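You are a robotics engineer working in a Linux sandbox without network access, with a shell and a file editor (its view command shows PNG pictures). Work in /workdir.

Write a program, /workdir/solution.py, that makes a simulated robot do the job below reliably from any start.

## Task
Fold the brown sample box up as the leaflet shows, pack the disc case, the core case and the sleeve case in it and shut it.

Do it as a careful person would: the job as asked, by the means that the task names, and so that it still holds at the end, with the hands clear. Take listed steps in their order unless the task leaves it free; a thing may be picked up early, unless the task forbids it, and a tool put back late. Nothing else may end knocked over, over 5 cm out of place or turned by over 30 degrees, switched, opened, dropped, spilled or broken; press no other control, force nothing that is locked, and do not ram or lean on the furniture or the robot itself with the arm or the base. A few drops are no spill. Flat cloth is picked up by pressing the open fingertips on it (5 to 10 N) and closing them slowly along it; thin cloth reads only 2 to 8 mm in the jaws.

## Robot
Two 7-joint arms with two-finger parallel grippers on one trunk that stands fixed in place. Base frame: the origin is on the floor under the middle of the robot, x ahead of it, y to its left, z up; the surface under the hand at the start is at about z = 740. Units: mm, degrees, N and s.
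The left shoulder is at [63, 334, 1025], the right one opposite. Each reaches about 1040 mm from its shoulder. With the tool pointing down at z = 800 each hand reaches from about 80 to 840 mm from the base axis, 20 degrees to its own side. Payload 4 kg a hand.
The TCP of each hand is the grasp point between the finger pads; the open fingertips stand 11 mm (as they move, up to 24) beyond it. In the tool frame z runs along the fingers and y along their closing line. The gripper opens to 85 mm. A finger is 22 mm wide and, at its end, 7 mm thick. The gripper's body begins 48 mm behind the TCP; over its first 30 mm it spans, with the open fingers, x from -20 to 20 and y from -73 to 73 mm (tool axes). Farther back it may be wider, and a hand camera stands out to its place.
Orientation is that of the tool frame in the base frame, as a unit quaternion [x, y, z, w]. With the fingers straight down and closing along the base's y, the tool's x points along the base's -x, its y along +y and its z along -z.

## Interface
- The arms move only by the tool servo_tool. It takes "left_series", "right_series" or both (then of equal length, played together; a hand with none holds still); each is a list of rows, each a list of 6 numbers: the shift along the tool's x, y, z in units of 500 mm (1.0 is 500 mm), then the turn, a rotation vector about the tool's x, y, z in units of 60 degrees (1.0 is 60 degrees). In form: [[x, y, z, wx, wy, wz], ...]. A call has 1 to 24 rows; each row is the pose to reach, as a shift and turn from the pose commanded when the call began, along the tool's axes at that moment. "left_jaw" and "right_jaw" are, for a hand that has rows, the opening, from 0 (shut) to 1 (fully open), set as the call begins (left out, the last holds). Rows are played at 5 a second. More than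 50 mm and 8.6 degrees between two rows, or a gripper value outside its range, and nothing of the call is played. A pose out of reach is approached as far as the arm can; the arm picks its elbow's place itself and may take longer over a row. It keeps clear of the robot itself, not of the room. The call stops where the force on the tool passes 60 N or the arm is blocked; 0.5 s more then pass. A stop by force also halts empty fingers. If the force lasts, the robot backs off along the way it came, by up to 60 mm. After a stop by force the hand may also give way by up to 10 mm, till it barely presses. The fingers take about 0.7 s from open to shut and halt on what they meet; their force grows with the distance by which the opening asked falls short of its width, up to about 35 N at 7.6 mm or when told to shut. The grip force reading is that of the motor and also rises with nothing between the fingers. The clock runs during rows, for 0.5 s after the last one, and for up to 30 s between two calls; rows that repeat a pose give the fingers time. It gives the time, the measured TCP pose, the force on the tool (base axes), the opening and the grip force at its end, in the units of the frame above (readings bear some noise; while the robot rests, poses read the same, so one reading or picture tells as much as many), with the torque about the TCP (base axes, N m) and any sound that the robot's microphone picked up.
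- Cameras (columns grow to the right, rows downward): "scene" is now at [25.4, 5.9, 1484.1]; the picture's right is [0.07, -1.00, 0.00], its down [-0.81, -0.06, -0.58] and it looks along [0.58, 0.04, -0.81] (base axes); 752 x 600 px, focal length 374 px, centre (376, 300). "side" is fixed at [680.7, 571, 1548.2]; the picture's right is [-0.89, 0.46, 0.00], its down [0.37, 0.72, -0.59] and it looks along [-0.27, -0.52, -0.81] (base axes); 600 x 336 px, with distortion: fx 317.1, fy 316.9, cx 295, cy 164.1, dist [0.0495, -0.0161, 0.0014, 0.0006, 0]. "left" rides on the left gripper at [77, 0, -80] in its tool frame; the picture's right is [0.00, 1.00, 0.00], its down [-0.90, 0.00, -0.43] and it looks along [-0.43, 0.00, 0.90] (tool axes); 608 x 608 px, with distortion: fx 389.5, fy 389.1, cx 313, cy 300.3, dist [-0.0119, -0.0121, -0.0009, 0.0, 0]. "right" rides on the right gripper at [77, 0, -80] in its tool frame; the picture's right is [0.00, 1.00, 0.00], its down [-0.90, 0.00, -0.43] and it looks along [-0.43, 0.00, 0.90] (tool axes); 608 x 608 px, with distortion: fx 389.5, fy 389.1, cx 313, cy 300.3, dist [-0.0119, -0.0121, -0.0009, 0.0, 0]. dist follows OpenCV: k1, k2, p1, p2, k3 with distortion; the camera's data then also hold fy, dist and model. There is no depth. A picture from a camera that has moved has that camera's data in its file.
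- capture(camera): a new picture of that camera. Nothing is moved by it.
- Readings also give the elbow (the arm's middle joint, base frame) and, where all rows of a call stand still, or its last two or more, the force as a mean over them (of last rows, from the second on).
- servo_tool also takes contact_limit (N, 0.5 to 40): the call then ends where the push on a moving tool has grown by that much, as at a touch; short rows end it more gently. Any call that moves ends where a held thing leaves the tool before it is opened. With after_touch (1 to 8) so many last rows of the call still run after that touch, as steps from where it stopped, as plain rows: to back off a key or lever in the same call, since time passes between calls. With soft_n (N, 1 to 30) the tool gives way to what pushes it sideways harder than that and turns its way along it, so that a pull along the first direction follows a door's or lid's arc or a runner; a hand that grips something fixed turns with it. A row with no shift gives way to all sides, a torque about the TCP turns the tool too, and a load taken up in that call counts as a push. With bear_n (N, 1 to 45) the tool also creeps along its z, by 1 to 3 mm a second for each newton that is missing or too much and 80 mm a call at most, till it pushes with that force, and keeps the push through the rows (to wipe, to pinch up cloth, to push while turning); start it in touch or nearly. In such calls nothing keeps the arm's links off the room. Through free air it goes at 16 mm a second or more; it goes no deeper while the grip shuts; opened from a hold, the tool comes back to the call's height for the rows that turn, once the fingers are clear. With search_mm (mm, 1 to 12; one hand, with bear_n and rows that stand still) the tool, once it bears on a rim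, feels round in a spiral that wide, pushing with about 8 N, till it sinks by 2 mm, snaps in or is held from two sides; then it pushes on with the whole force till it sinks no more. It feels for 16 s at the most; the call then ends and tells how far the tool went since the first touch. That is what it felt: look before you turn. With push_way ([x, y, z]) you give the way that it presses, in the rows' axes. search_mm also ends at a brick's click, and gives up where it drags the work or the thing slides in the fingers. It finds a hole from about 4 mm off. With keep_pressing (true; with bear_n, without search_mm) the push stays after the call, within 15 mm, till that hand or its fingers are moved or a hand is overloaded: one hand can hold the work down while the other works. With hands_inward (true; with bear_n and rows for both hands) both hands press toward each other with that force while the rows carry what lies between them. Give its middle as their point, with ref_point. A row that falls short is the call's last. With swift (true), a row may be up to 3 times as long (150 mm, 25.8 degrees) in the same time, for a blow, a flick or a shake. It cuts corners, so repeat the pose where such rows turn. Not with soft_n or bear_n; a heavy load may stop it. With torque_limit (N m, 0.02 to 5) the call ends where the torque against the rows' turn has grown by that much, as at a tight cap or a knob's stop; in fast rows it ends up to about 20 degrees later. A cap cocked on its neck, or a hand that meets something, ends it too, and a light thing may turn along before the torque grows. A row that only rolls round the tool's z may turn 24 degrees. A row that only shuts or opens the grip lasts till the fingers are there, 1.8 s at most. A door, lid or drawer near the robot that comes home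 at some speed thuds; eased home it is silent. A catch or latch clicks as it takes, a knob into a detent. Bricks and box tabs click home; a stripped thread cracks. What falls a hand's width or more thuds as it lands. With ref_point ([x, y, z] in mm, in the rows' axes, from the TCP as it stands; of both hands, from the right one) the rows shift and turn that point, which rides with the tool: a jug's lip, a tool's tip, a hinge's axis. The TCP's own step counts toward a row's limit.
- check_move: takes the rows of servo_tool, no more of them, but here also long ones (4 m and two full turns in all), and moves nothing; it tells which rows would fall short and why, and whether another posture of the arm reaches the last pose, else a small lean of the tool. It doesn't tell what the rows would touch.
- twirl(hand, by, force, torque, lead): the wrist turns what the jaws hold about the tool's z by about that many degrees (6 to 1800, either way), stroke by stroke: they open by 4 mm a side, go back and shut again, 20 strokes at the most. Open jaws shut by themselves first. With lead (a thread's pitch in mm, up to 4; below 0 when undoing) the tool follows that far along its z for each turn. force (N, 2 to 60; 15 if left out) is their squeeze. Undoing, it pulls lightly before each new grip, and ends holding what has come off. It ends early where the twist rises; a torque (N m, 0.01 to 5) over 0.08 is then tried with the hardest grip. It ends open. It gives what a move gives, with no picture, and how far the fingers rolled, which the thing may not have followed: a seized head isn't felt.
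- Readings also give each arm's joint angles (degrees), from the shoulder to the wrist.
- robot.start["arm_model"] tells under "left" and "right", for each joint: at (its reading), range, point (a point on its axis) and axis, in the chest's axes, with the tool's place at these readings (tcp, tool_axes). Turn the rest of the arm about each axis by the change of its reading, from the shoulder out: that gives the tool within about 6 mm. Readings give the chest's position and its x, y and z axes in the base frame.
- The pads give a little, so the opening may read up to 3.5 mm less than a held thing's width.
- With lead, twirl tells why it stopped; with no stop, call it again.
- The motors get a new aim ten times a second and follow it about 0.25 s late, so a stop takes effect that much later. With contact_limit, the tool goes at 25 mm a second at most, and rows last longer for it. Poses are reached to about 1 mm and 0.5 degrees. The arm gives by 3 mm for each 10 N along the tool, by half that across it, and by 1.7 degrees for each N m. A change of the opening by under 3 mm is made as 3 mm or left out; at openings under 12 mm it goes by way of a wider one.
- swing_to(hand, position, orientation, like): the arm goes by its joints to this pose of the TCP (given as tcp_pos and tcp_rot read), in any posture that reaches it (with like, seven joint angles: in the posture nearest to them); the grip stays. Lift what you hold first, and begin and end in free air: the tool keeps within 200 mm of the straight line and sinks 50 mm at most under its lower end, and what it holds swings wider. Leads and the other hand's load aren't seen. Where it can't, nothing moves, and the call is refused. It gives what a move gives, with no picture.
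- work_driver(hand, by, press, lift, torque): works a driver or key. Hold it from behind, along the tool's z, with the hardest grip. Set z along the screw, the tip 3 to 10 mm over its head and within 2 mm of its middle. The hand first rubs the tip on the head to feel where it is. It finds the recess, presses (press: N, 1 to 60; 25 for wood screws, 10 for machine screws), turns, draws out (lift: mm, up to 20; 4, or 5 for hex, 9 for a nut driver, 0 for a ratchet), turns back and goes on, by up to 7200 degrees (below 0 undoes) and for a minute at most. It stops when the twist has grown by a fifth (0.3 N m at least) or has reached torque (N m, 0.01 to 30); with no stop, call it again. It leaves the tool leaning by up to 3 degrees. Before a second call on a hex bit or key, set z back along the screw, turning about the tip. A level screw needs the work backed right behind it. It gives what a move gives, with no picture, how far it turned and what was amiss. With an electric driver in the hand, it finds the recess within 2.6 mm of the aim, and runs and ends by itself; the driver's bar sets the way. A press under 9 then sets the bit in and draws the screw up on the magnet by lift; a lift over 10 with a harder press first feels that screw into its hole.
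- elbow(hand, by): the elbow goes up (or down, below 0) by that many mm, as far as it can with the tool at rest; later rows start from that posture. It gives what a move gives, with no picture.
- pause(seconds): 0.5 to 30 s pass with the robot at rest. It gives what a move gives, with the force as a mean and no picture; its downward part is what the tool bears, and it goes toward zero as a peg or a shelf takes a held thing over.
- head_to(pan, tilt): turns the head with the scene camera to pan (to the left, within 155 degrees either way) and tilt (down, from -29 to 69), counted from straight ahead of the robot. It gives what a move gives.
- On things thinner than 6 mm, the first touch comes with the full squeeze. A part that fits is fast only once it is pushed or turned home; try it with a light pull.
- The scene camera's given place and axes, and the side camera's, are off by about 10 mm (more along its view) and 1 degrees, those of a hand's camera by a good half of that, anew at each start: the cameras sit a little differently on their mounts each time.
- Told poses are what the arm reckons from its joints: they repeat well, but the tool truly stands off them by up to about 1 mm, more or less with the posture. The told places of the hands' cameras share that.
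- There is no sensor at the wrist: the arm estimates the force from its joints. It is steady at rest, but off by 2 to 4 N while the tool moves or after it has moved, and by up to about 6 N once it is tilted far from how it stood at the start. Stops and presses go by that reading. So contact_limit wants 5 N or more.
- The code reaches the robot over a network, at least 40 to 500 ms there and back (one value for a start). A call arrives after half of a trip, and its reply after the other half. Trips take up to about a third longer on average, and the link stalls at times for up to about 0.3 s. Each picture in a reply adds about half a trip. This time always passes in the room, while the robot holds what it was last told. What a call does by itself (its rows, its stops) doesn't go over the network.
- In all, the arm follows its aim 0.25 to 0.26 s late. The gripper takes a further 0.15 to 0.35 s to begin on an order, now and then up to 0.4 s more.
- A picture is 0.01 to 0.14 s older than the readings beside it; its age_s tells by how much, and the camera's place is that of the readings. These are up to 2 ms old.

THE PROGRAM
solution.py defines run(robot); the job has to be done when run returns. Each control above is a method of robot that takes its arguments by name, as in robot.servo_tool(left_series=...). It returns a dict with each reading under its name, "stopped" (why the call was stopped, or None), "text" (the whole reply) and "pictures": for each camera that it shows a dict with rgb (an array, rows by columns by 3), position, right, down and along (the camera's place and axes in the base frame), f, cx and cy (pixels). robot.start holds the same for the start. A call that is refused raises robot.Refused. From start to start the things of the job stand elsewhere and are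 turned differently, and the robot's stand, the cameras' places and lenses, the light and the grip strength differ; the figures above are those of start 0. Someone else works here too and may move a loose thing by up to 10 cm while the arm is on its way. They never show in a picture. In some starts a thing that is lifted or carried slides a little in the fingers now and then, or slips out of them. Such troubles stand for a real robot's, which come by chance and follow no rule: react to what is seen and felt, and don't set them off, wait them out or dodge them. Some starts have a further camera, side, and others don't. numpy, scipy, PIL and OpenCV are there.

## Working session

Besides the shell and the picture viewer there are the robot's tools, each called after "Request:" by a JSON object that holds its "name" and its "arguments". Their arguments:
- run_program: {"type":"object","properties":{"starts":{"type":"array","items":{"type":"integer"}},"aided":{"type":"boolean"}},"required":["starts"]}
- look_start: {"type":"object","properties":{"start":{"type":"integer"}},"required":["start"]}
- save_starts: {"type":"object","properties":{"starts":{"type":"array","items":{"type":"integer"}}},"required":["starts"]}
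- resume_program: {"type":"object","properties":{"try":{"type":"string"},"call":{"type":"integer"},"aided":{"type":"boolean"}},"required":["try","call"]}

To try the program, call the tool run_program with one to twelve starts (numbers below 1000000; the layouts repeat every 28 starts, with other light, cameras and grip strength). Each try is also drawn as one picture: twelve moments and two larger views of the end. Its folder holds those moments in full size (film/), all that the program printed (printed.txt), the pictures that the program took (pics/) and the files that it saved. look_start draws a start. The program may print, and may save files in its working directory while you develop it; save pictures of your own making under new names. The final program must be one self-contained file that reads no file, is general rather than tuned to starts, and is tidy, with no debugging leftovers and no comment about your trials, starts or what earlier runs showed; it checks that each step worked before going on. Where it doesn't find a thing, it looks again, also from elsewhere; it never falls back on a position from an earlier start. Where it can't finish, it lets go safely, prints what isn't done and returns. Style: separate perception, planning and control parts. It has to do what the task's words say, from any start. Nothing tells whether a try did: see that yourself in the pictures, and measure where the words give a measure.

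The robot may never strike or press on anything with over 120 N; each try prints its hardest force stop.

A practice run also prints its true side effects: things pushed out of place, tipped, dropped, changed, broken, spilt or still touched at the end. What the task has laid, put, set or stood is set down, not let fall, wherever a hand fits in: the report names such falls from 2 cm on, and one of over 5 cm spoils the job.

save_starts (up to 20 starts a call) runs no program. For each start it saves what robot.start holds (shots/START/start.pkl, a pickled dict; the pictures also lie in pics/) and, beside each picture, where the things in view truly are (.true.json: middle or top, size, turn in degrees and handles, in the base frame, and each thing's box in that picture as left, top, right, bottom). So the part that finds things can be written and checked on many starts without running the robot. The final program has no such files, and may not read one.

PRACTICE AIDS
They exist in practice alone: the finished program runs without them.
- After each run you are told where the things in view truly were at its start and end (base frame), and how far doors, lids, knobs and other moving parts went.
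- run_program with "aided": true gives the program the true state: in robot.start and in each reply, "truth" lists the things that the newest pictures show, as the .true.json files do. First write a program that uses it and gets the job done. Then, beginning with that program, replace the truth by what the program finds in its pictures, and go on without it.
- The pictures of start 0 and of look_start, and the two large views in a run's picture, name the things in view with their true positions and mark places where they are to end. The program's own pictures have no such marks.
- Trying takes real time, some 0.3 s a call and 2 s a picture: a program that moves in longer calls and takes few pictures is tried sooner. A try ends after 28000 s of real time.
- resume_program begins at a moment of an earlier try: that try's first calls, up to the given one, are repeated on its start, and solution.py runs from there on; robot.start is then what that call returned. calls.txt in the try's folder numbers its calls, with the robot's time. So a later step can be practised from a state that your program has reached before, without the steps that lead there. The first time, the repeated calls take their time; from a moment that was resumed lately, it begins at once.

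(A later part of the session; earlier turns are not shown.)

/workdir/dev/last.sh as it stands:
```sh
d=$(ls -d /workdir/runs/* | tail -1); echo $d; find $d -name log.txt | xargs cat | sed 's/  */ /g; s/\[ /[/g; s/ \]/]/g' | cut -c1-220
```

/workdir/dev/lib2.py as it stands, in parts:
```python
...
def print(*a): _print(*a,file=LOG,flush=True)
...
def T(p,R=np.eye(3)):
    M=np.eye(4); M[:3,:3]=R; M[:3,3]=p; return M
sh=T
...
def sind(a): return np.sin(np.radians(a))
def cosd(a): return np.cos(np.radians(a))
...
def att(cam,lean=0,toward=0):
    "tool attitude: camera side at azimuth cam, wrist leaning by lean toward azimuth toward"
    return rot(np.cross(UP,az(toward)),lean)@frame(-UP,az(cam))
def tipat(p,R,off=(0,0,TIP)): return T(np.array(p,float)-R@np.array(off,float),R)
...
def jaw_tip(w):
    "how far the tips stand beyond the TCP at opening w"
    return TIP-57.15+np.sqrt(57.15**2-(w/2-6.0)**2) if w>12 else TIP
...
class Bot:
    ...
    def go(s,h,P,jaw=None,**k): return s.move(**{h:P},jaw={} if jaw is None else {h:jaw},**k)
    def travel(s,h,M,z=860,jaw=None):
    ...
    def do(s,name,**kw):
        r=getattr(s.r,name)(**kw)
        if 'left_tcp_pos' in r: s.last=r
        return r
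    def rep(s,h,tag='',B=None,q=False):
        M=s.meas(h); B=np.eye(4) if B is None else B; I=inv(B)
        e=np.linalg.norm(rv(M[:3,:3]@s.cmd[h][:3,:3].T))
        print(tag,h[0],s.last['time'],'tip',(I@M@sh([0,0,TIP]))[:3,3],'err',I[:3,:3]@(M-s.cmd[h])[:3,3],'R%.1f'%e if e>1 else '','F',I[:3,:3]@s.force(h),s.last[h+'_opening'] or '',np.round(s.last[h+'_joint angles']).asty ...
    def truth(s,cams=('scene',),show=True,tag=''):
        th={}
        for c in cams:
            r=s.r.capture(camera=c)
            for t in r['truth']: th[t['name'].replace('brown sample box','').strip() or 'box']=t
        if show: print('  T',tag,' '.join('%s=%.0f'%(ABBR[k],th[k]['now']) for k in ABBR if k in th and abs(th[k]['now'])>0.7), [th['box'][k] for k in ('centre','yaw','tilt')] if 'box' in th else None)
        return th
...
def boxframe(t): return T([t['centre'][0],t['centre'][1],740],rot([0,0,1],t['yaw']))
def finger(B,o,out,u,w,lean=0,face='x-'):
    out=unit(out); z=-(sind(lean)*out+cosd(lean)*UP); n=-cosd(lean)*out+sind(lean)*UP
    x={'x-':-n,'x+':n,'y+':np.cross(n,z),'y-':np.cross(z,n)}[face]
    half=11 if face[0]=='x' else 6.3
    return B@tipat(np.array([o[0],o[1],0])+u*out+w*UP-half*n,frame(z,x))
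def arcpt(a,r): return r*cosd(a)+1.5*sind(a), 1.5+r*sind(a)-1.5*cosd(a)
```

View /workdir/runs/017_start21/film.png

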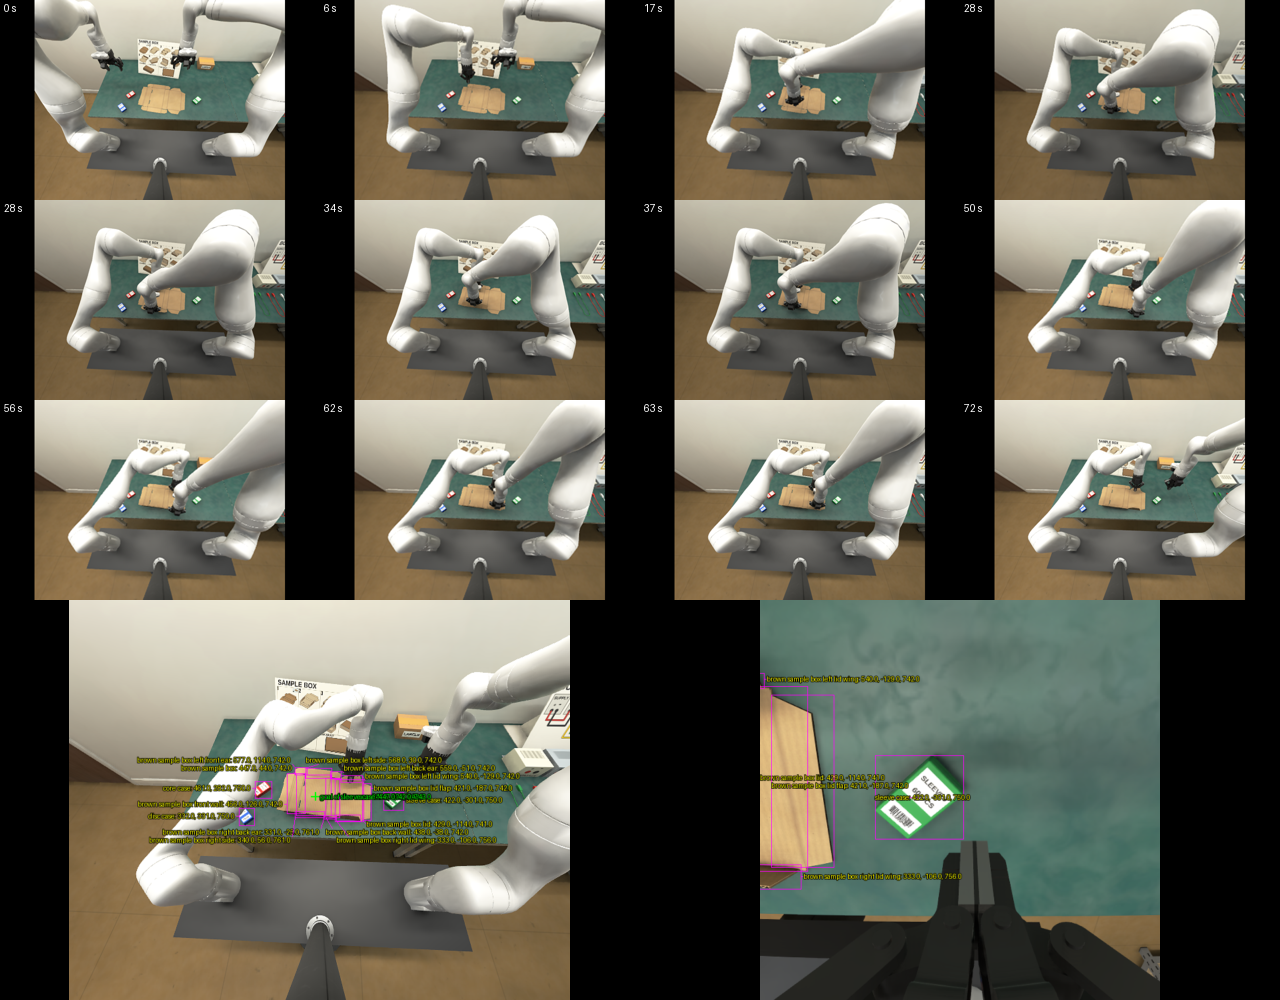

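```bash
cd /workdir; cat > dev/f2.py <<'EOF'
X=np.array([1.,0,0]); Y=np.array([0,1.,0])
def hold(b,h,B,x,y,toward,lean=18,force=42,z=3):
    R=att(toward,lean,toward)
    M=B@tipat([x,y,z+11*sind(lean)*.7],R)
    b.travel(h,M@sh([0,0,-25]),jaw=0); b.go(h,[M@sh([0,0,-3]),M@sh([0,0,force/2.2])],step=8,hold=1); b.rep(h,'hold',B,1)
    return M
def unhold(b,h,M): b.go(h,[M@sh([0,0,-15]),sh([0,0,70])@M@sh([0,0,-15])],step=25)
def lift(b,h,B,o,out,L,N,face,top=55,step=4):
    F=lambda u,w: finger(B,o,out,u,w,0,face)
    mv=lambda P,**k: b.go(h,P,**k)
    b.travel(h,F(L+6,25),jaw=0); mv([F(L+6,4),F(L+6,-1)],step=8)
    ru,rw=L-N/1.45,L-N/2.2
    mv(F(ru,-1),step=5,hold=0); b.rep(h,' in',B,1)
    mv([F(ru*cosd(a),rw*sind(a)+1) for a in range(5,top+1,10)],step=step); b.rep(h,' up',B)
    mv([F(L*cosd(top)+4,L*sind(top)+2),F(L+6,L*sind(top)+8)],step=8)
def shove(b,h,B,o,out,L,top,face,lo=20):
    F=lambda u,w: finger(B,o,out,u,w,0,face)
    mv=lambda P,**k: b.go(h,P,**k)
    def P(a):
        u,w=arcpt(a,L)
        if a<90: return F(u,max(w-11,1.5))
        return F(*arcpt(a,L-11))
    mv([F(L+6,2)]+[P(a) for a in list(range(lo,top,10))+[top]],step=8,hold=1); b.rep(h,' top %d'%top,B)
    mv([P(a) for a in range(top-15,59,-15)]+[F(L*.5+8,60)],step=12)
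def park(b,h,B,x=0):
    s=1 if h=='right' else -1
    b.travel(h,T([400,-s*300,900],att(-s*60)))
def frame_now(b,tag=''): return boxframe(b.truth(tag=tag)['box'])
def sides(b):
    B=frame_now(b)
    M=hold(b,'left',B,-50,-20,180)
    lift(b,'right',B,[101.5,0],X,41,20,'x+'); shove(b,'right',B,[101.5,0],X,41,147,'x+')
    park(b,'right',B); unhold(b,'left',M); park(b,'left',B)
    B=frame_now(b)
    M=hold(b,'right',B,50,20,30)
    lift(b,'left',B,[-101.5,0],-X,41,20,'x-'); shove(b,'left',B,[-101.5,0],-X,41,147,'x-')
    park(b,'left',B); unhold(b,'right',M)
def ear(b,h,B,sx,sy,top=145):
    R=att(90*sy)
    P=lambda a,z=14,r=38: B@tipat([sx*(106-r*sind(a)),sy*(58.2+r*cosd(a)),z],R)
    b.travel(h,P(-45,60),z=830,jaw=0); b.go(h,[P(a) for a in list(range(-45,top,15))+[top]],step=12,hold=1); b.rep(h,' ear',B,1)
    b.go(h,[P(a) for a in range(top-20,40,-20)]+[P(40,70)],step=20)
def ears(b):
    B=frame_now(b)
    M=hold(b,'right',B,0,40,90,25,25)
    for sx in (1,-1): ear(b,'left',B,sx,-1)
    park(b,'left',B); unhold(b,'right',M); park(b,'right',B); B=frame_now(b)
    M=hold(b,'left',B,0,-40,270,25,25)
    for sx in (1,-1): ear(b,'right',B,sx,1)
    park(b,'right',B); unhold(b,'left',M); park(b,'left',B); b.truth()
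def chain(phi,beta,s):
    d=lambda a: np.array([-cosd(a),sind(a)]); a=phi+beta
    return np.array([0,1.5])+41.1*d(phi)+6.7*d(phi+beta/2)+s*d(a)+1.5*np.array([-sind(a),-cosd(a)])
def front(b):
    B=frame_now(b); h='left'
    M=hold(b,'right',B,0,48,90,28,45)
    lift(b,h,B,[0,-106],-Y,44,22,'x-',top=65); b.truth()
    F=lambda p,z: finger(B,[0,-61.7],-Y,-p,z,0,'x-')
    def P(phi,beta):
        if phi+beta<90:
            p,z=chain(phi,beta,40.5); return F(p,max(z-14,1.5))
        return F(*chain(phi,beta,27))
    for path in ([(0,20),(0,35),(0,50),(10,50),(20,50),(30,50),(45,50)],[(60,50),(75,50),(90,50)],[(92,70),(92,90),(92,105)]):
        b.go(h,([F(-95,2)] if path[0][0]==0 else [])+[P(*q) for q in path],step=6,hold=1); b.rep(h,' fw %s'%(path[-1],),B); b.truth()
    b.go(h,[P(90,80),P(80,50),F(-10,95)],step=12); b.truth()
    unhold(b,'right',M)
def lock(b):
    B=frame_now(b); h='left'
    M=hold(b,'right',B,0,48,90,28,25)
    def S(p,z,lean,w):
        "inner corner of the outer finger at p,z"
        R=att(180,lean,270); n=np.array([0,cosd(lean),sind(lean)])
        return B@tipat(np.array([0,-61.7+p,z])+n*w/2,R,(0,0,jaw_tip(w)))
    def U(phi,beta,lean,w=34,s=25):
        p,z=chain(phi,beta,s); return S(p-(w+5)*cosd(lean),z-(w+5)*sind(lean),lean,w)
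    b.travel(h,sh([0,0,50])@U(30,45,40),jaw=34)
    b.go(h,[U(30,45,40),U(50,50,40),U(70,50,40),U(90,55,40),U(90,75,35),S(-1.5,33,26,34)],step=8,hold=1); b.rep(h,' over',B,1); b.truth()
    b.go(h,[S(-1.5,30,15,34),S(-1.5,23,0,34)],step=5,ang=5,hold=1); b.rep(h,' down',B); b.truth()
    b.go(h,S(-1.5,13,0,22),jaw=22,step=4,hold=1); b.rep(h,' down2',B); b.truth()
    b.go(h,S(-1.5,12,0,9),jaw=0,step=4,hold=3); b.rep(h,' shut',B); b.truth(); print(b.last['text'][:300])
    b.go(h,S(-1.5,12,0,9),jaw=25,hold=3)
    b.go(h,S(-1.5,70,0,9)); park(b,h,B); unhold(b,'right',M); park(b,'right',B); b.truth()
def run(robot):
    b=Bot(robot)
    for st in (sides,ears,front,lock):
        st(b); print('==',st.__name__,b.last['time'])
EOF
cat dev/lib2.py dev/f2.py > solution.py
```

```text
(no output)
```

Request:
{"name": "run_program", "arguments": {"starts": [21], "aided": true}}

```text
start 21: the program ran to its end; ended at 240 s after 92 calls; force stops 1, the hardest at 60 N; side effects: none; picture: runs/018_start21/film.png
truly, at the start (base frame, mm): brown sample box middle [445.0, 47.0, 741.0], turned 173.0 degrees; disc case middle [332.0, 331.0, 750.0], turned -46.0 degrees; brown sample box inside top [445.0, 45.0, 743.0], turned 173.0 degrees; core case middle [461.0, 282.0, 750.0], turned -136.0 degrees; sleeve case middle [422.0, -301.0, 750.0], turned -139.0 degrees; brown sample box left lid wing middle [535.0, -128.0, 741.0], turned to 0.0 degrees (shut 90.0, open 0.0); brown sample box left back ear middle [556.0, -50.0, 741.0], turned to 0.0 degrees (shut 90.0, open 0.0); brown sample box lid middle [425.0, -111.0, 741.0], turned to -0.0 degrees (shut 90.0, open 0.0); brown sample box lid flap middle [415.0, -183.0, 741.0], turned to 0.0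 degrees (shut 90.0, open 0.0); brown sample box back wall middle [435.0, -35.0, 741.0], turned to -0.0 degrees (shut 90.0, open 0.0); brown sample box inner wall middle [462.0, 175.0, 741.0], turned to 0.0 degrees (shut 90.0, open 0.0); brown sample box left side middle [566.0, 31.0, 741.0], turned to 0.0 degrees (shut 90.0, open 0.0); brown sample box wall top middle [459.0, 152.0, 741.0], turned to -0.0 degrees (shut 90.0, open 0.0); brown sample box front wall middle [456.0, 128.0, 741.0], turned to -0.0 degrees (shut 90.0, open 0.0); brown sample box left front ear middle [577.0, 114.0, 741.0], turned to -0.0 degrees (shut 90.0, open 0.0); brown sample box right lid wing middle [313.0, -99.0, 741.0], turned to 0.0 degrees (shut 90.0, open 0.0)
truly, at the end (base frame, mm): brown sample box middle [451.0, 53.0, 741.0], turned 173.0 degrees; disc case middle [332.0, 331.0, 750.0], turned -46.0 degrees; brown sample box inside top [451.0, 51.0, 743.0], turned 173.0 degrees; core case middle [461.0, 282.0, 750.0], turned -136.0 degrees; sleeve case middle [422.0, -301.0, 750.0], turned -139.0 degrees; brown sample box lid flap middle [422.0, -177.0, 742.0], turned to 0.0 degrees (shut 90.0, open 0.0); brown sample box wall top middle [461.0, 129.0, 782.0], turned to 49.9 degrees (shut 90.0, open 0.0); brown sample box right front ear middle [367.0, 119.0, 773.0], turned to 95.9 degrees (shut 90.0, open 0.0); brown sample box inner wall middle [459.0, 111.0, 795.0], turned to 33.2 degrees (shut 90.0, open 0.0); brown sample box front wall middle [460.0, 122.0, 760.0], turned to 65.2 degrees (shut 90.0, open 0.0); brown sample box lid middle [431.0, -105.0, 742.0], turned to -0.1 degrees (shut 90.0, open 0.0); brown sample box right lid wing middle [320.0, -94.0, 742.0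], turned to -0.0 degrees (shut 90.0, open 0.0); brown sample box left lid wing middle [542.0, -122.0, 742.0], turned to 0.0 degrees (shut 90.0, open 0.0); brown sample box right side middle [339.0, 67.0, 759.0], turned to 55.6 degrees (shut 90.0, open 0.0); brown sample box left front ear middle [549.0, 96.0, 773.0], turned to 96.1 degrees (shut 90.0, open 0.0); brown sample box back wall middle [441.0, -29.0, 742.0], turned to 0.1 degrees (shut 90.0, open 0.0)
truly, parts that move: brown sample box left lid wing turns from 90 (shut) to 0 (open) degrees: 0 at the start, 0 to 0 on the way, 0 at the end; brown sample box left back ear turns from 90 (shut) to 0 (open) degrees: 0 at the start, -3.2 to 162.4 on the way, 84.7 at the end; brown sample box lid turns from 90 (shut) to 0 (open) degrees: -0 at the start, -0.1 to -0 on the way, -0.1 at the end; brown sample box lid flap turns from 90 (shut) to 0 (open) degrees: 0 at the start, 0 to 0 on the way, 0 at the end; brown sample box back wall turns from 90 (shut) to 0 (open) degrees: -0 at the start, -0 to 0.7 on the way, 0.1 at the end; brown sample box inner wall turns from 90 (shut) to 0 (open) degrees: 0 at the start, 0 to 61.9 on the way, 33.2 at the end; brown sample box left side turns from 90 (shut) to 0 (open) degrees: 0 at the start, 0 to 136.3 on the way, 55.5 at the end; brown sample box wall top turns from 90 (shut) to 0 (open) degrees: -0 at the start, -0 to 94 on the way, 49.9 at the end
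```

```bash
/workdir/dev/last.sh
```

```text
/workdir/runs/018_start21
 T [[445.0, 47.0, 741.0], 173.0, 0]
hold l 11.2 tip [-49.6 -19.2 5.2] err [-5.2 0.8 18.1] F [0.3 -4.8 30.9] [23 58 -9 70 1 69 -23]
 in r 22.3 tip [153.1 -0.3 -0.1] err [12.9 -0.4 0.9] R1.3 F [17.9 -0.4 5.9] [60 43 3 103 -5 35 -60]
 up r 25.7 tip [139.3 0.3 30.6] err [10.8 0.1 3.5] R1.1 F [17.2 2.5 12.2] 
 top 147 r 32.7 tip [90.1 -0.4 22.9] err [2. -0.3 3.8] F [4.3 0.5 6.9] 
 T RS=71 RF=-1 [[446.0, 46.0, 741.0], 173.0, 0]
hold r 59.0 tip [49.9 19.4 5.7] err [5.1 2.3 18.4] F [9.2 12.8 41.6] [42 41 -16 115 66 21 88]
 in l 66.5 tip [-153.2 0. 4.1] err [-12.5 -0.2 5.1] R2.4 F [-19.8 1.5 -3.2] [26 56 -6 69 8 52 -28]
 up l 69.8 tip [-131. -0.4 28.9] err [-2.6 -0.4 1.8] F [-5.9 0.3 1.3] 
 top 147 l 76.9 tip [-91.5 0.2 23.8] err [-3. 0.2 4.7] F [-5.3 -1.4 4.4] 
== sides 84.7
 T RS=71 LS=71 RF=-1 RB=-1 LB=-1 [[447.0, 48.0, 741.0], 173.0, 0]
hold r 100.2 tip [-1.8 38.9 6.7] err [-1.6 3.6 10.8] F [1.3 10.5 24.4] [32 43 5 113 -70 24 -62]
 ear l 107.6 tip [84.9 -27.1 14.] err [0.7 0. 0.] F [-1.5 -1.5 -1.3] [45 36 9 117 -12 28 -110]
 ear l 117.1 tip [-84.2 -26.6 12.9] err [-0.1 0.5 -1.1] F [1.9 -1.5 -2.] [35 49 10 85 -10 47 -104]
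 T RS=61 RF=85 LF=84 [[448.0, 49.0, 741.0], 173.0, 0]
hold l 133.7 tip [0. -39.8 6.5] err [0.1 -4.5 10.7] F [5.6 -11.6 23.5] [8 44 -9 111 -40 28 -61]
 ear r 141.7 tip [84.6 26.9 14.2] err [0.4 -0.2 0.2] F [-0.7 0.8 0.3] [67 44 27 102 -28 41 -122]
 ear r 151.1 tip [-83.9 27.1 14.] err [0.3 0. 0.] F [2.3 -0.3 -0.6] [50 54 27 77 -27 55 -114]
 T RS=63 RF=85 LF=84 [[448.0, 48.0, 741.0], 173.0, 0]
== ears 161.6
 T RS=63 RF=85 LF=84 [[448.0, 48.0, 741.0], 173.0, 0]
hold r 168.7 tip [-1.4 44.8 6.9] err [-1.1 6.4 18.3] F [5.8 20.1 43.2] [25 43 -2 115 -77 22 -50]
 in l 175.2 tip [-0.5 -160.8 0.2] err [-0.5 -14.4 1.2] R1.5 F [2.1 -24.1 5.7] [25 40 11 110 -11 31 -91]
 up l 178.9 tip [-0.4 -131.4 32.2] err [-0.3 -2.1 0.4] F [0.2 -7.6 1.5] 
 T RS=63 LS=63 RF=85 LF=84 RB=85 LB=85 TOP=2 IN=26 [[449.0, 49.0, 741.0], 173.0, 0]
 fw (45, 50) l 189.1 tip [0.6 -104.1 63.6] err [0.6 -0.8 -0.3] F [1.2 -5.1 -1.4] 
 T RS=63 LS=63 RF=85 LF=84 RB=85 LB=85 FW=43 TOP=12 IN=47 [[450.0, 50.0, 741.0], 173.0, 0]
 fw (90, 50) l 193.3 tip [0. -50.1 67.6] err [0. 0.1 0.4] F [1.7 -3.4 2.4] 
 T RS=64 LS=64 RF=101 LF=101 RB=85 LB=85 FW=92 TOP=10 IN=41 [[450.0, 50.0, 741.0], 173.0, 0]
 fw (92, 105) l 196.4 tip [0.1 -37.9 54.3] err [0.2 1.4 14.3] F [6.8 -4.9 29.] 
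 T RS=69 LS=69 RF=122 LF=122 RB=85 LB=85 FW=100 TOP=16 IN=54 [[450.0, 51.0, 741.0], 173.0, 0]
 T RS=69 LS=69 RF=85 LF=84 RB=85 LB=85 FW=55 TOP=4 IN=28 [[450.0, 51.0, 741.0], 173.0, 0]
== front 202.4
 T RS=69 LS=69 RF=85 LF=84 RB=85 LB=85 FW=55 TOP=4 IN=28 [[450.0, 51.0, 741.0], 173.0, 0]
hold r 206.8 tip [-0.8 46.5 7.2] err [-0.6 3.8 10.6] F [2.5 11.8 25.6] [25 43 -2 115 -76 22 -52]
 over l 217.4 tip [-0. -47.1 41.2] err [-0.1 0.2 1.6] F [0.4 -4. 4.] 34.0 [-7 43 -27 110 -17 29 9]
 T RS=65 LS=65 RF=145 LF=144 RB=85 LB=85 FW=106 TOP=15 IN=50 [[451.0, 52.0, 741.0], 173.0, 0]
 down l 221.1 tip [-0.7 -35.1 36.6] err [-0.5 10.6 14.7] R1.6 F [3.7 7.8 26.] 38.0 
 T RS=62 LS=62 RF=154 LF=154 RB=85 LB=85 FW=109 TOP=20 IN=60 [[451.0, 52.0, 741.0], 173.0, 0]
 down2 l 223.5 tip [-0.9 -36.6 39.6] err [-0.5 14.7 26.8] R2.6 F [12.4 9.9 48.1] 30.8 
 T RS=64 LS=64 RF=157 LF=157 RB=85 LB=85 FW=109 TOP=22 IN=59 [[451.0, 53.0, 741.0], 173.0, 0]
STOPPED stopped in row 3 (left hand): the force on the tool passed its limit at 60 N (the readings are from after the stop); the commanded pose is now the measured one
 shut l 225.6 tip [-1.8 -40.9 46.4] err [0. 0. 0.] F [1.7 -5.6 7.4] 2.5 
 T RS=61 LS=61 RF=153 LF=153 RB=85 LB=85 FW=111 TOP=22 IN=44 [[451.0, 52.0, 741.0], 173.0, 0]
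time: 225.6
left_tcp_pos: [456.8, 92.7, 810.1]
left_tcp_rot: [0.997, -0.07, 0.002, 0.027]
left_contact_force: [-1.0, 5.8, 7.4]
left_torque: [-0.23, -0.2, 0.01]
left_opening: 2.5
left_gripper_force: 0.0
left_joint angles: [27.9, 37.0, -1.4, 103.3, -3.0, 38.1, -18.7]
left_elbow: [285.9, 216.0, 1361.2]
STOPPED stopped in row 2 (left hand): the held thing left the tool; the commanded pose is now the measured one
 T RS=56 RF=96 LF=96 FW=65 TOP=50 IN=33 [[451.0, 53.0, 741.0], 173.0, 0]
== lock 239.1
```

```bash
cd /workdir
cat > dev/f3.py <<'EOF'
def run(robot):
    b=Bot(robot); B=frame_now(b); h='right'; L=41
    M=hold(b,'left',B,-50,-20,180)
    lift(b,h,B,[101.5,0],X,41,20,'x+')
    F=lambda u,w: finger(B,[101.5,0],X,u,w,0,'x+')
    def P(a):
        u,w=arcpt(a,L)
        if a<90: return F(u,max(w-11,1.5))
        return F(*arcpt(a,L-11))
    b.go(h,F(L+6,2),step=8); lo=20
    for top,dwell in ((140,0),(140,0),(140,15),(160,0),(175,0),(190,0),(190,10)):
        Q=lambda a: P(a) if a<=150 else sh([0,0,-(a-150)*.5])@P(150)
        b.go(h,[Q(a) for a in list(range(lo,top,10))+[top]],step=8,hold=1)
        if dwell: b.do('pause',seconds=dwell)
        b.rep(h,'top %d %d'%(top,dwell),B)
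        if top>140 or dwell: b.truth()
        b.go(h,[Q(a) for a in range(top-10,49,-15)],step=10); b.truth(); lo=60
    b.go(h,F(L+6,70))
EOF
cat dev/lib2.py dev/f2.py dev/f3.py > solution.py
```

```text
(no output)
```

Request:
{"name": "run_program", "arguments": {"starts": [21], "aided": true}}

```text
start 21: the program ran to its end; ended at 110 s after 40 calls; force stops 0; side effects: sam box is still touched; picture: runs/019_start21/film.png
truly, at the start (base frame, mm): brown sample box middle [445.0, 47.0, 741.0], turned 173.0 degrees; disc case middle [332.0, 331.0, 750.0], turned -46.0 degrees; brown sample box inside top [445.0, 45.0, 743.0], turned 173.0 degrees; core case middle [461.0, 282.0, 750.0], turned -136.0 degrees; sleeve case middle [422.0, -301.0, 750.0], turned -139.0 degrees; brown sample box left lid wing middle [535.0, -128.0, 741.0], turned to 0.0 degrees (shut 90.0, open 0.0); brown sample box left back ear middle [556.0, -50.0, 741.0], turned to 0.0 degrees (shut 90.0, open 0.0); brown sample box lid middle [425.0, -111.0, 741.0], turned to -0.0 degrees (shut 90.0, open 0.0); brown sample box lid flap middle [415.0, -183.0, 741.0], turned to 0.0 degrees (shut 90.0, open 0.0); brown sample box back wall middle [435.0, -35.0, 741.0], turned to -0.0 degrees (shut 90.0, open 0.0); brown sample box inner wall middle [462.0, 175.0, 741.0], turned to 0.0 degrees (shut 90.0, open 0.0); brown sample box left side middle [566.0, 31.0, 741.0], turned to 0.0 degrees (shut 90.0, open 0.0); brown sample box wall top middle [459.0, 152.0, 741.0], turned to -0.0 degrees (shut 90.0, open 0.0); brown sample box front wall middle [456.0, 128.0, 741.0], turned to -0.0 degrees (shut 90.0, open 0.0); brown sample box left front ear middle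 [577.0, 114.0, 741.0], turned to -0.0 degrees (shut 90.0, open 0.0); brown sample box right lid wing middle [313.0, -99.0, 741.0], turned to 0.0 degrees (shut 90.0, open 0.0)
truly, at the end (base frame, mm): brown sample box middle [446.0, 46.0, 741.0], turned 173.0 degrees; disc case middle [332.0, 331.0, 750.0], turned -46.0 degrees; brown sample box inside top [446.0, 44.0, 743.0], turned 173.0 degrees; core case middle [461.0, 282.0, 750.0], turned -136.0 degrees; sleeve case middle [422.0, -301.0, 750.0], turned -139.0 degrees; brown sample box left side middle [567.0, 30.0, 742.0], turned to 0.1 degrees (shut 90.0, open 0.0); brown sample box front wall middle [457.0, 127.0, 742.0], turned to 0.1 degrees (shut 90.0, open 0.0); brown sample box right side middle [348.0, 59.0, 762.0], turned to 96.4 degrees (shut 90.0, open 0.0); brown sample box left front ear middle [578.0, 113.0, 742.0], turned to 0.0 degrees (shut 90.0, open 0.0); brown sample box wall top middle [460.0, 151.0, 742.0], turned to -0.0 degrees (shut 90.0, open 0.0); brown sample box right back ear middle [321.0, -13.0, 764.0], turned to -45.3 degrees (shut 90.0, open 0.0); brown sample box right front ear middle [339.0, 137.0, 764.0], turned to -45.2 degrees (shut 90.0, open 0.0); brown sample box back wall middle [435.0, -36.0, 742.0], turned to 0.1 degrees (shut 90.0, open 0.0); brown sample box left back ear middle [556.0, -51.0, 742.0], turned to 0.1 degrees (shut 90.0, open 0.0); brown sample box inner wall middle [463.0, 174.0, 742.0], turned to -0.0 degrees (shut 90.0, open 0.0); brown sample box lid middle [425.0, -112.0, 742.0], turned to -0.1 degrees (shut 90.0, open 0.0)
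truly, parts that move: brown sample box left lid wing turns from 90 (shut) to 0 (open) degrees: 0 at the start, 0 to 0 on the way, 0 at the end; brown sample box left back ear turns from 90 (shut) to 0 (open) degrees: 0 at the start, 0 to 0.1 on the way, 0.1 at the end; brown sample box lid turns from 90 (shut) to 0 (open) degrees: -0 at the start, -0.1 to -0 on the way, -0.1 at the end; brown sample box lid flap turns from 90 (shut) to 0 (open) degrees: 0 at the start, 0 to 0 on the way, 0 at the end; brown sample box back wall turns from 90 (shut) to 0 (open) degrees: -0 at the start, -0 to 0.2 on the way, 0.1 at the end; brown sample box inner wall turns from 90 (shut) to 0 (open) degrees: 0 at the start, 0 to 0 on the way, -0 at the end; brown sample box left side turns from 90 (shut) to 0 (open) degrees: 0 at the start, 0 to 0.1 on the way, 0.1 at the end; brown sample box wall top turns from 90 (shut) to 0 (open) degrees: -0 at the start, -0 to -0 on the way, -0 at the end
```

```bash
/workdir/dev/last.sh
```

```text
/workdir/runs/019_start21
 T [[445.0, 47.0, 741.0], 173.0, 0]
hold l 11.2 tip [-49.6 -19.2 5.2] err [-5.2 0.8 18.1] F [0.3 -4.8 30.9] [23 58 -9 70 1 69 -23]
 in r 22.3 tip [153.1 -0.3 -0.1] err [12.9 -0.4 0.9] R1.3 F [17.9 -0.4 5.9] [60 43 3 103 -5 35 -60]
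 up r 25.7 tip [139.7 0.3 30.2] err [11.2 0.2 3.1] R1.1 F [16.8 3.4 11.6] 
top 140 0 r 33.5 tip [91.5 -0.7 23.7] err [1. -0.7 1.8] F [3.5 -0.7 3.3] 
 T RS=70 [[446.0, 46.0, 741.0], 173.0, 0]
top 140 0 r 39.6 tip [91.5 0. 23.2] err [1. 0. 1.3] F [3.9 0.5 3.1] 
 T RS=74 RF=-1 RB=-1 [[446.0, 46.0, 741.0], 173.0, 0]
top 140 15 r 61.6 tip [91.4 0. 23.] err [0.9 0. 1.1] F [3.6 -0.1 3.3] 
 T RS=135 RF=-2 RB=-2 [[446.0, 46.0, 741.0], 173.0, 0]
 T RS=81 RF=-1 RB=-1 [[446.0, 46.0, 741.0], 173.0, 0]
top 160 0 r 68.9 tip [88.6 -0.2 19.8] err [1.4 -0.2 7.] F [5.6 2.7 15.2] 
 T RS=144 RF=-20 RB=-20 [[446.0, 46.0, 741.0], 173.0, 0]
 T RS=84 RF=-8 RB=-8 [[446.0, 46.0, 741.0], 173.0, 0]
!! hand gap 10 t 72.2
top 175 0 r 76.6 tip [86.4 -0.5 17.1] err [-0.7 -0.4 11.8] F [5.4 7.8 23.7] 
 T RS=153 RF=-50 RB=-50 [[446.0, 46.0, 741.0], 173.0, 0]
 T RS=89 RF=-33 RB=-33 [[446.0, 46.0, 741.0], 173.0, 0]
top 190 0 r 84.7 tip [84.1 -0.1 11.5] err [-2.8 -0.1 13.7] F [1.6 7.2 27.2] 
 T RS=161 RF=-79 RB=-79 [[446.0, 46.0, 741.0], 173.0, 0]
 T RS=93 RF=-40 RB=-40 [[446.0, 46.0, 741.0], 173.0, 0]
top 190 10 r 103.9 tip [84.4 -0.6 11.4] err [-2.5 -0.5 13.6] F [1.8 6.5 27.] 
 T RS=161 RF=-79 RB=-79 [[446.0, 46.0, 741.0], 173.0, 0]
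 T RS=96 RF=-45 RB=-45 [[446.0, 46.0, 741.0], 173.0, 0]
```

```bash
cd /workdir
python3 - <<'EOF'
s=open('dev/f2.py').read()
s=s.replace("def shove(b,h,B,o,out,L,top,face,lo=20):","def shove(b,h,B,o,out,L,top,face,lo=20,dwell=0):")
s=s.replace("step=8,hold=1); b.rep(h,' top %d'%top,B)\n","step=8,hold=1)\n    if dwell: b.do('pause',seconds=dwell)\n    b.rep(h,' top %d'%top,B)\n")
s=s.replace("41,147,'x+')","41,156,'x+',dwell=12)").replace("41,147,'x-')","41,156,'x-',dwell=12)")
s=s.replace("P=lambda a,z=14,r=38: B@tipat([sx*(106-r*sind(a))","P=lambda a,z=10,r=38: B@tipat([sx*(103-r*sind(a))").replace("top=145):","top=135):")
a=s.index("def front(b)"); 
s=s[:a]+'''def front(b):
    B=frame_now(b); h='left'
    M=hold(b,'right',B,0,48,90,28,45)
    lift(b,h,B,[0,-108],-Y,42,22,'x-',top=60)
    shove(b,h,B,[0,-108],-Y,42,125,'x-'); b.truth()
    def S(p,z,lean,w):
        "inner corner of the outer finger at p,z"
        R=att(180,lean,270); n=np.array([0,cosd(lean),sind(lean)])
        return B@tipat(np.array([0,-61.7+p,z])+n*w/2,R,(0,0,jaw_tip(w)))
    def U(phi,beta,lean,w=34,s=25):
        p,z=chain(phi,beta,s); return S(p-(w+5)*cosd(lean),z-(w+5)*sind(lean),lean,w)
    b.travel(h,sh([0,0,50])@U(0,45,15),jaw=34,z=830)
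    b.go(h,[U(0,45,15),U(0,70,15),U(10,85,20),U(25,90,25),U(45,95,30)],step=8,hold=1); b.rep(h,' half',B,1); b.truth()
    b.go(h,[U(65,95,35),U(80,100,35)],step=8,hold=1); b.rep(h,' over',B,1); b.truth()
    b.go(h,[S(-3,31,20,34),S(-2.5,24,0,34)],step=5,ang=5,hold=1); b.rep(h,' down',B); b.truth()
    b.go(h,S(-2,14,0,22),jaw=22,step=4,hold=1); b.rep(h,' down2',B); b.truth()
    b.go(h,S(-1.5,12,0,9),jaw=0,step=4,hold=3); b.rep(h,' shut',B); b.truth()
    b.go(h,S(-1.5,12,0,9),jaw=25,hold=3)
    b.go(h,S(-1.5,70,0,9)); park(b,h,B); unhold(b,'right',M); park(b,'right',B); b.truth()
def run(robot):
    b=Bot(robot)
    for st in (sides,ears,front):
        st(b); print('==',st.__name__,b.last['time'])
'''
open('dev/f2.py','w').write(s)
EOF
cat dev/lib2.py dev/f2.py > solution.py
```

```text
(no output)
```

Request:
{"name": "run_program", "arguments": {"starts": [21], "aided": true}}

```text
start 21: the program ran to its end; ended at 247 s after 85 calls; force stops 0; side effects: none; picture: runs/020_start21/film.png
truly, at the start (base frame, mm): brown sample box middle [445.0, 47.0, 741.0], turned 173.0 degrees; disc case middle [332.0, 331.0, 750.0], turned -46.0 degrees; brown sample box inside top [445.0, 45.0, 743.0], turned 173.0 degrees; core case middle [461.0, 282.0, 750.0], turned -136.0 degrees; sleeve case middle [422.0, -301.0, 750.0], turned -139.0 degrees; brown sample box left lid wing middle [535.0, -128.0, 741.0], turned to 0.0 degrees (shut 90.0, open 0.0); brown sample box left back ear middle [556.0, -50.0, 741.0], turned to 0.0 degrees (shut 90.0, open 0.0); brown sample box lid middle [425.0, -111.0, 741.0], turned to -0.0 degrees (shut 90.0, open 0.0); brown sample box lid flap middle [415.0, -183.0, 741.0], turned to 0.0 degrees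 (shut 90.0, open 0.0); brown sample box back wall middle [435.0, -35.0, 741.0], turned to -0.0 degrees (shut 90.0, open 0.0); brown sample box inner wall middle [462.0, 175.0, 741.0], turned to 0.0 degrees (shut 90.0, open 0.0); brown sample box left side middle [566.0, 31.0, 741.0], turned to 0.0 degrees (shut 90.0, open 0.0); brown sample box wall top middle [459.0, 152.0, 741.0], turned to -0.0 degrees (shut 90.0, open 0.0); brown sample box front wall middle [456.0, 128.0, 741.0], turned to -0.0 degrees (shut 90.0, open 0.0); brown sample box left front ear middle [577.0, 114.0, 741.0], turned to -0.0 degrees (shut 90.0, open 0.0); brown sample box right lid wing middle [313.0, -99.0, 741.0], turned to 0.0 degrees (shut 90.0, open 0.0)
truly, at the end (base frame, mm): brown sample box middle [451.0, 52.0, 741.0], turned 173.0 degrees; disc case middle [332.0, 331.0, 750.0], turned -46.0 degrees; brown sample box inside top [451.0, 51.0, 743.0], turned 173.0 degrees; core case middle [461.0, 282.0, 750.0], turned -136.0 degrees; sleeve case middle [422.0, -301.0, 750.0], turned -139.0 degrees; brown sample box lid flap middle [421.0, -178.0, 742.0], turned to -0.0 degrees (shut 90.0, open 0.0); brown sample box inner wall middle [466.0, 165.0, 762.0], turned to 73.6 degrees (shut 90.0, open 0.0); brown sample box wall top middle [465.0, 158.0, 742.0], turned to 2.0 degrees (shut 90.0, open 0.0); brown sample box right front ear middle [380.0, 124.0, 766.0], turned to 82.5 degrees (shut 90.0, open 0.0); brown sample box front wall middle [462.0, 134.0, 742.0], turned to 1.1 degrees (shut 90.0, open 0.0); brown sample box lid middle [431.0, -106.0, 742.0], turned to -0.1 degrees (shut 90.0, open 0.0); brown sample box right lid wing middle [319.0, -94.0, 742.0], turned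 to -0.0 degrees (shut 90.0, open 0.0); brown sample box left front ear middle [539.0, 103.0, 767.0], turned to 81.3 degrees (shut 90.0, open 0.0); brown sample box right side middle [347.0, 66.0, 762.0], turned to 79.5 degrees (shut 90.0, open 0.0); brown sample box left lid wing middle [542.0, -123.0, 742.0], turned to -0.0 degrees (shut 90.0, open 0.0); brown sample box back wall middle [441.0, -29.0, 742.0], turned to 0.1 degrees (shut 90.0, open 0.0)
truly, parts that move: brown sample box left lid wing turns from 90 (shut) to 0 (open) degrees: 0 at the start, 0 to 0 on the way, -0 at the end; brown sample box left back ear turns from 90 (shut) to 0 (open) degrees: 0 at the start, -18.8 to 156.4 on the way, 81.5 at the end; brown sample box lid turns from 90 (shut) to 0 (open) degrees: -0 at the start, -0.1 to -0 on the way, -0.1 at the end; brown sample box lid flap turns from 90 (shut) to 0 (open) degrees: 0 at the start, 0 to 0 on the way, -0 at the end; brown sample box back wall turns from 90 (shut) to 0 (open) degrees: -0 at the start, -0 to 0.7 on the way, 0.1 at the end; brown sample box inner wall turns from 90 (shut) to 0 (open) degrees: 0 at the start, 0 to 136 on the way, 73.6 at the end; brown sample box left side turns from 90 (shut) to 0 (open) degrees: 0 at the start, 0 to 142.6 on the way, 78.3 at the end; brown sample box wall top turns from 90 (shut) to 0 (open) degrees: -0 at the start, -0 to 14 on the way, 2 at the end
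```

```bash
/workdir/dev/last.sh
```

```text
/workdir/runs/020_start21
 T [[445.0, 47.0, 741.0], 173.0, 0]
hold l 11.1 tip [-49.1 -19.6 5.3] err [-4.7 0.4 18.1] F [1.5 -3.6 31.1] [23 58 -9 70 1 69 -23]
 in r 22.2 tip [153.1 0.5 -0.1] err [12.9 0.3 0.9] R1.3 F [17.2 0.2 6.4] [61 43 3 103 -5 35 -60]
 up r 25.5 tip [139.8 1.1 30.3] err [11.2 0.8 3.2] R1.3 F [17.4 4.1 12.4] 
 top 156 r 45.7 tip [87.2 -0.6 19.7] err [1.5 -0.6 4.6] F [3.8 0.8 8.5] 
 T RS=86 RF=-11 [[446.0, 46.0, 741.0], 173.0, 0]
hold r 71.9 tip [49.7 19.7 5.2] err [4.7 2.6 18.] F [10. 13.1 44.1] [42 42 -16 114 66 21 89]
 in l 79.4 tip [-153.7 -0.2 4.5] err [-13.1 -0.3 5.5] R2.1 F [-19.2 1.2 -2.7] [26 56 -6 69 7 53 -28]
 up l 82.8 tip [-130.9 -0.6 29.4] err [-2.6 -0.6 2.3] F [-4.6 -0.8 1.1] 
 top 156 l 102.9 tip [-89.4 -0.4 21.3] err [-3.4 -0.4 6.2] F [-4.7 -2.5 7.5] 
== sides 110.8
 T RS=86 LS=85 RF=-11 RB=-11 LB=-7 [[448.0, 48.0, 741.0], 173.0, 0]
hold r 126.4 tip [-1.3 38.4 6.8] err [-1.1 3.2 10.9] F [1.8 10.1 24.3] [32 43 4 113 -70 24 -61]
 ear l 133.6 tip [76.4 -31.4 10.1] err [0.4 -0.1 0.1] F [-2.2 -2.6 -1.7] [43 37 8 116 -11 28 -110]
 ear l 143.0 tip [-75.8 -31.3 9.5] err [0.4 0.1 -0.5] F [2.4 -1.4 -0.1] [35 48 10 87 -11 45 -103]
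 T RS=80 RF=83 LF=81 [[448.0, 49.0, 741.0], 173.0, 0]
hold l 159.4 tip [0.6 -39.4 6.8] err [0.5 -4.1 10.9] F [7.5 -12.9 25.8] [8 44 -8 111 -41 29 -60]
 ear r 167.5 tip [75.8 31.1 9.5] err [-0.3 -0.3 -0.5] F [-0.5 0.5 -0.3] [66 44 26 102 -29 41 -121]
 ear r 176.8 tip [-75.7 31.7 9.9] err [0.4 0.4 -0.1] F [0.7 1. 0.2] [51 54 27 79 -27 54 -114]
 T RS=80 RF=83 LF=81 [[449.0, 48.0, 741.0], 172.0, 0]
== ears 187.3
 T RS=80 RF=83 LF=81 [[449.0, 48.0, 741.0], 172.0, 0]
hold r 194.2 tip [-1.8 44.9 6.9] err [-1.5 6.5 18.3] F [6. 18.3 44.] [25 43 -2 116 -79 22 -50]
 in l 199.9 tip [0.6 -161. 0.3] err [0.5 -14.6 1.3] R1.7 F [1.6 -24.5 3.5] [24 41 10 109 -10 31 -91]
 up l 203.3 tip [0.2 -143.6 33.] err [0.1 -8.9 5.8] F [3.1 -17.1 12.1] 
 top 125 l 210.1 tip [-0. -105.3 28.7] err [-0.1 -2.7 0.9] F [1.3 -7.5 1.8] 
 T RS=80 LS=78 RF=83 LF=81 RB=82 LB=82 FW=1 TOP=3 IN=57 [[450.0, 50.0, 741.0], 173.0, 0]
 half l 222.7 tip [0.1 -91.4 42.3] err [0.3 -0.5 -0.2] F [1.1 -4.7 -0.6] 34.0 [-22 48 -38 110 -6 30 6]
 T RS=80 LS=78 RF=83 LF=81 RB=82 LB=82 FW=3 TOP=7 IN=92 [[451.0, 51.0, 741.0], 173.0, 0]
 over l 225.4 tip [-0.5 -57.3 35.8] err [-0.4 -0.3 0.8] F [-1.8 -4.8 1.3] 34.0 [-22 52 -41 110 -8 28 8]
 T RS=80 LS=78 RF=83 LF=81 RB=82 LB=82 FW=1 TOP=8 IN=136 [[451.0, 51.0, 741.0], 173.0, 0]
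 down l 228.7 tip [-0. -46.6 22.5] err [-0. 0.5 -0.4] F [0.9 -1.1 -0.2] 34.0 
 T RS=80 LS=78 RF=82 LF=81 RB=82 LB=82 FW=1 TOP=2 IN=74 [[451.0, 51.0, 741.0], 173.0, 0]
 down2 l 231.0 tip [0.8 -51.9 12.9] err [0.8 0.8 -0.9] F [0.2 0. -0.9] 22.0 
 T RS=80 LS=78 RF=82 LF=81 RB=82 LB=82 FW=1 TOP=2 IN=74 [[451.0, 52.0, 741.0], 173.0, 0]
 shut l 233.5 tip [0.6 -58. 11.5] err [0.7 0.7 -0.5] F [-0.1 0.5 -0.7] 
 T RS=80 LS=78 RF=82 LF=81 RB=82 LB=82 FW=1 TOP=2 IN=74 [[451.0, 52.0, 741.0], 173.0, 0]
 T RS=80 RF=82 LF=81 FW=1 TOP=2 IN=74 [[451.0, 52.0, 741.0], 173.0, 0]
== front 246.1
```

```bash
cd /workdir; grep -n " 18[5-9]\.[0-9] s" runs/020_start21/calls.txt
python3 - <<'EOF'
s=open('dev/f2.py').read()
s=s.replace("""    shove(b,h,B,[0,-108],-Y,42,125,'x-'); b.truth()
""","""    shove(b,h,B,[0,-108],-Y,42,140,'x-'); b.truth()
    def Q(phi,beta=85,s=8):
        p,z=chain(phi,beta,s); return finger(B,[0,-61.7],-Y,-p,z,max(0,12-phi/3),'x-')
    b.go(h,[sh([0,0,30])@Q(0)@sh([20,0,0]),Q(0)@sh([16,0,0]),Q(0)@sh([-3,0,0])]+[Q(a)@sh([-3*cosd(a),0,3*sind(a)]) for a in range(10,41,10)],step=6); b.rep(h,' q40',B); b.truth()
    b.go(h,[Q(a)@sh([-3*cosd(a),0,3*sind(a)]) for a in range(50,91,10)],step=6,hold=8); b.rep(h,' q90',B); b.truth()
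    b.go(h,[Q(70),Q(50),Q(30)@sh([10,0,-20]),Q(30)@sh([10,0,-50])],step=12); b.truth()
""")
s=s.replace("""U(0,45,15),jaw=34,z=830)
    b.go(h,[U(0,45,15),U(0,70,15),U(10,85,20),U(25,90,25),U(45,95,30)]""","""U(30,60,30),jaw=34,z=850)
    b.go(h,[U(30,60,30),U(45,75,30),U(55,90,30)]""")
s=s.replace("for st in (sides,ears,front):","for st in STAGES:")
open('dev/f2.py','w').write(s)
EOF
(cat dev/lib2.py dev/f2.py; echo "STAGES=(front,)") > solution.py
```

```text
56:56 187.3 s servo_tool
57:57 187.7 s capture
58:58 188.3 s capture
```

Request:
{"name": "resume_program", "arguments": {"try": "020_start21", "call": 56, "aided": true}}

```text
start 21: the program ran to its end; ended at 260 s after 34 calls; force stops 0; side effects: none; picture: runs/021_start21/film.png
truly, at the start (base frame, mm): brown sample box middle [445.0, 47.0, 741.0], turned 173.0 degrees; disc case middle [332.0, 331.0, 750.0], turned -46.0 degrees; brown sample box inside top [445.0, 45.0, 743.0], turned 173.0 degrees; core case middle [461.0, 282.0, 750.0], turned -136.0 degrees; sleeve case middle [422.0, -301.0, 750.0], turned -139.0 degrees; brown sample box left lid wing middle [535.0, -128.0, 741.0], turned to 0.0 degrees (shut 90.0, open 0.0); brown sample box left back ear middle [556.0, -50.0, 741.0], turned to 0.0 degrees (shut 90.0, open 0.0); brown sample box lid middle [425.0, -111.0, 741.0], turned to -0.0 degrees (shut 90.0, open 0.0); brown sample box lid flap middle [415.0, -183.0, 741.0], turned to 0.0 degrees (shut 90.0, open 0.0); brown sample box back wall middle [435.0, -35.0, 741.0], turned to -0.0 degrees (shut 90.0, open 0.0); brown sample box inner wall middle [462.0, 175.0, 741.0], turned to 0.0 degrees (shut 90.0, open 0.0); brown sample box left side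 middle [566.0, 31.0, 741.0], turned to 0.0 degrees (shut 90.0, open 0.0); brown sample box wall top middle [459.0, 152.0, 741.0], turned to -0.0 degrees (shut 90.0, open 0.0); brown sample box front wall middle [456.0, 128.0, 741.0], turned to -0.0 degrees (shut 90.0, open 0.0); brown sample box left front ear middle [577.0, 114.0, 741.0], turned to -0.0 degrees (shut 90.0, open 0.0); brown sample box right lid wing middle [313.0, -99.0, 741.0], turned to 0.0 degrees (shut 90.0, open 0.0)
truly, at the end (base frame, mm): brown sample box middle [452.0, 54.0, 741.0], turned 173.0 degrees; disc case middle [332.0, 331.0, 750.0], turned -46.0 degrees; brown sample box inside top [451.0, 52.0, 743.0], turned 173.0 degrees; core case middle [461.0, 282.0, 750.0], turned -136.0 degrees; sleeve case middle [422.0, -301.0, 750.0], turned -139.0 degrees; brown sample box inner wall middle [466.0, 167.0, 762.0], turned to 75.5 degrees (shut 90.0, open 0.0); brown sample box lid flap middle [422.0, -176.0, 742.0], turned to -0.0 degrees (shut 90.0, open 0.0); brown sample box right front ear middle [380.0, 125.0, 766.0], turned to 82.5 degrees (shut 90.0, open 0.0); brown sample box wall top middle [465.0, 159.0, 742.0], turned to 1.5 degrees (shut 90.0, open 0.0); brown sample box front wall middle [462.0, 135.0, 742.0], turned to 0.8 degrees (shut 90.0, open 0.0); brown sample box lid middle [431.0, -104.0, 742.0], turned to -0.1 degrees (shut 90.0, open 0.0); brown sample box left front ear middle [540.0, 105.0, 767.0], turned to 81.3 degrees (shut 90.0, open 0.0); brown sample box right lid wing middle [320.0, -92.0, 742.0], turned to -0.0 degrees (shut 90.0, open 0.0); brown sample box right side middle [347.0, 67.0, 762.0], turned to 79.5 degrees (shut 90.0, open 0.0); brown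 sample box left lid wing middle [542.0, -121.0, 742.0], turned to -0.0 degrees (shut 90.0, open 0.0); brown sample box back wall middle [441.0, -28.0, 742.0], turned to 0.1 degrees (shut 90.0, open 0.0)
truly, parts that move: brown sample box left lid wing turns from 90 (shut) to 0 (open) degrees: 0 at the start, 0 to 0 on the way, -0 at the end; brown sample box left back ear turns from 90 (shut) to 0 (open) degrees: 0 at the start, -18.8 to 156.4 on the way, 81.5 at the end; brown sample box lid turns from 90 (shut) to 0 (open) degrees: -0 at the start, -0.2 to -0 on the way, -0.1 at the end; brown sample box lid flap turns from 90 (shut) to 0 (open) degrees: 0 at the start, 0 to 0 on the way, -0 at the end; brown sample box back wall turns from 90 (shut) to 0 (open) degrees: -0 at the start, -0 to 0.9 on the way, 0.1 at the end; brown sample box inner wall turns from 90 (shut) to 0 (open) degrees: 0 at the start, 0 to 138.2 on the way, 75.5 at the end; brown sample box left side turns from 90 (shut) to 0 (open) degrees: 0 at the start, 0 to 142.6 on the way, 78.3 at the end; brown sample box wall top turns from 90 (shut) to 0 (open) degrees: -0 at the start, -0 to 12.1 on the way, 1.5 at the end
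```

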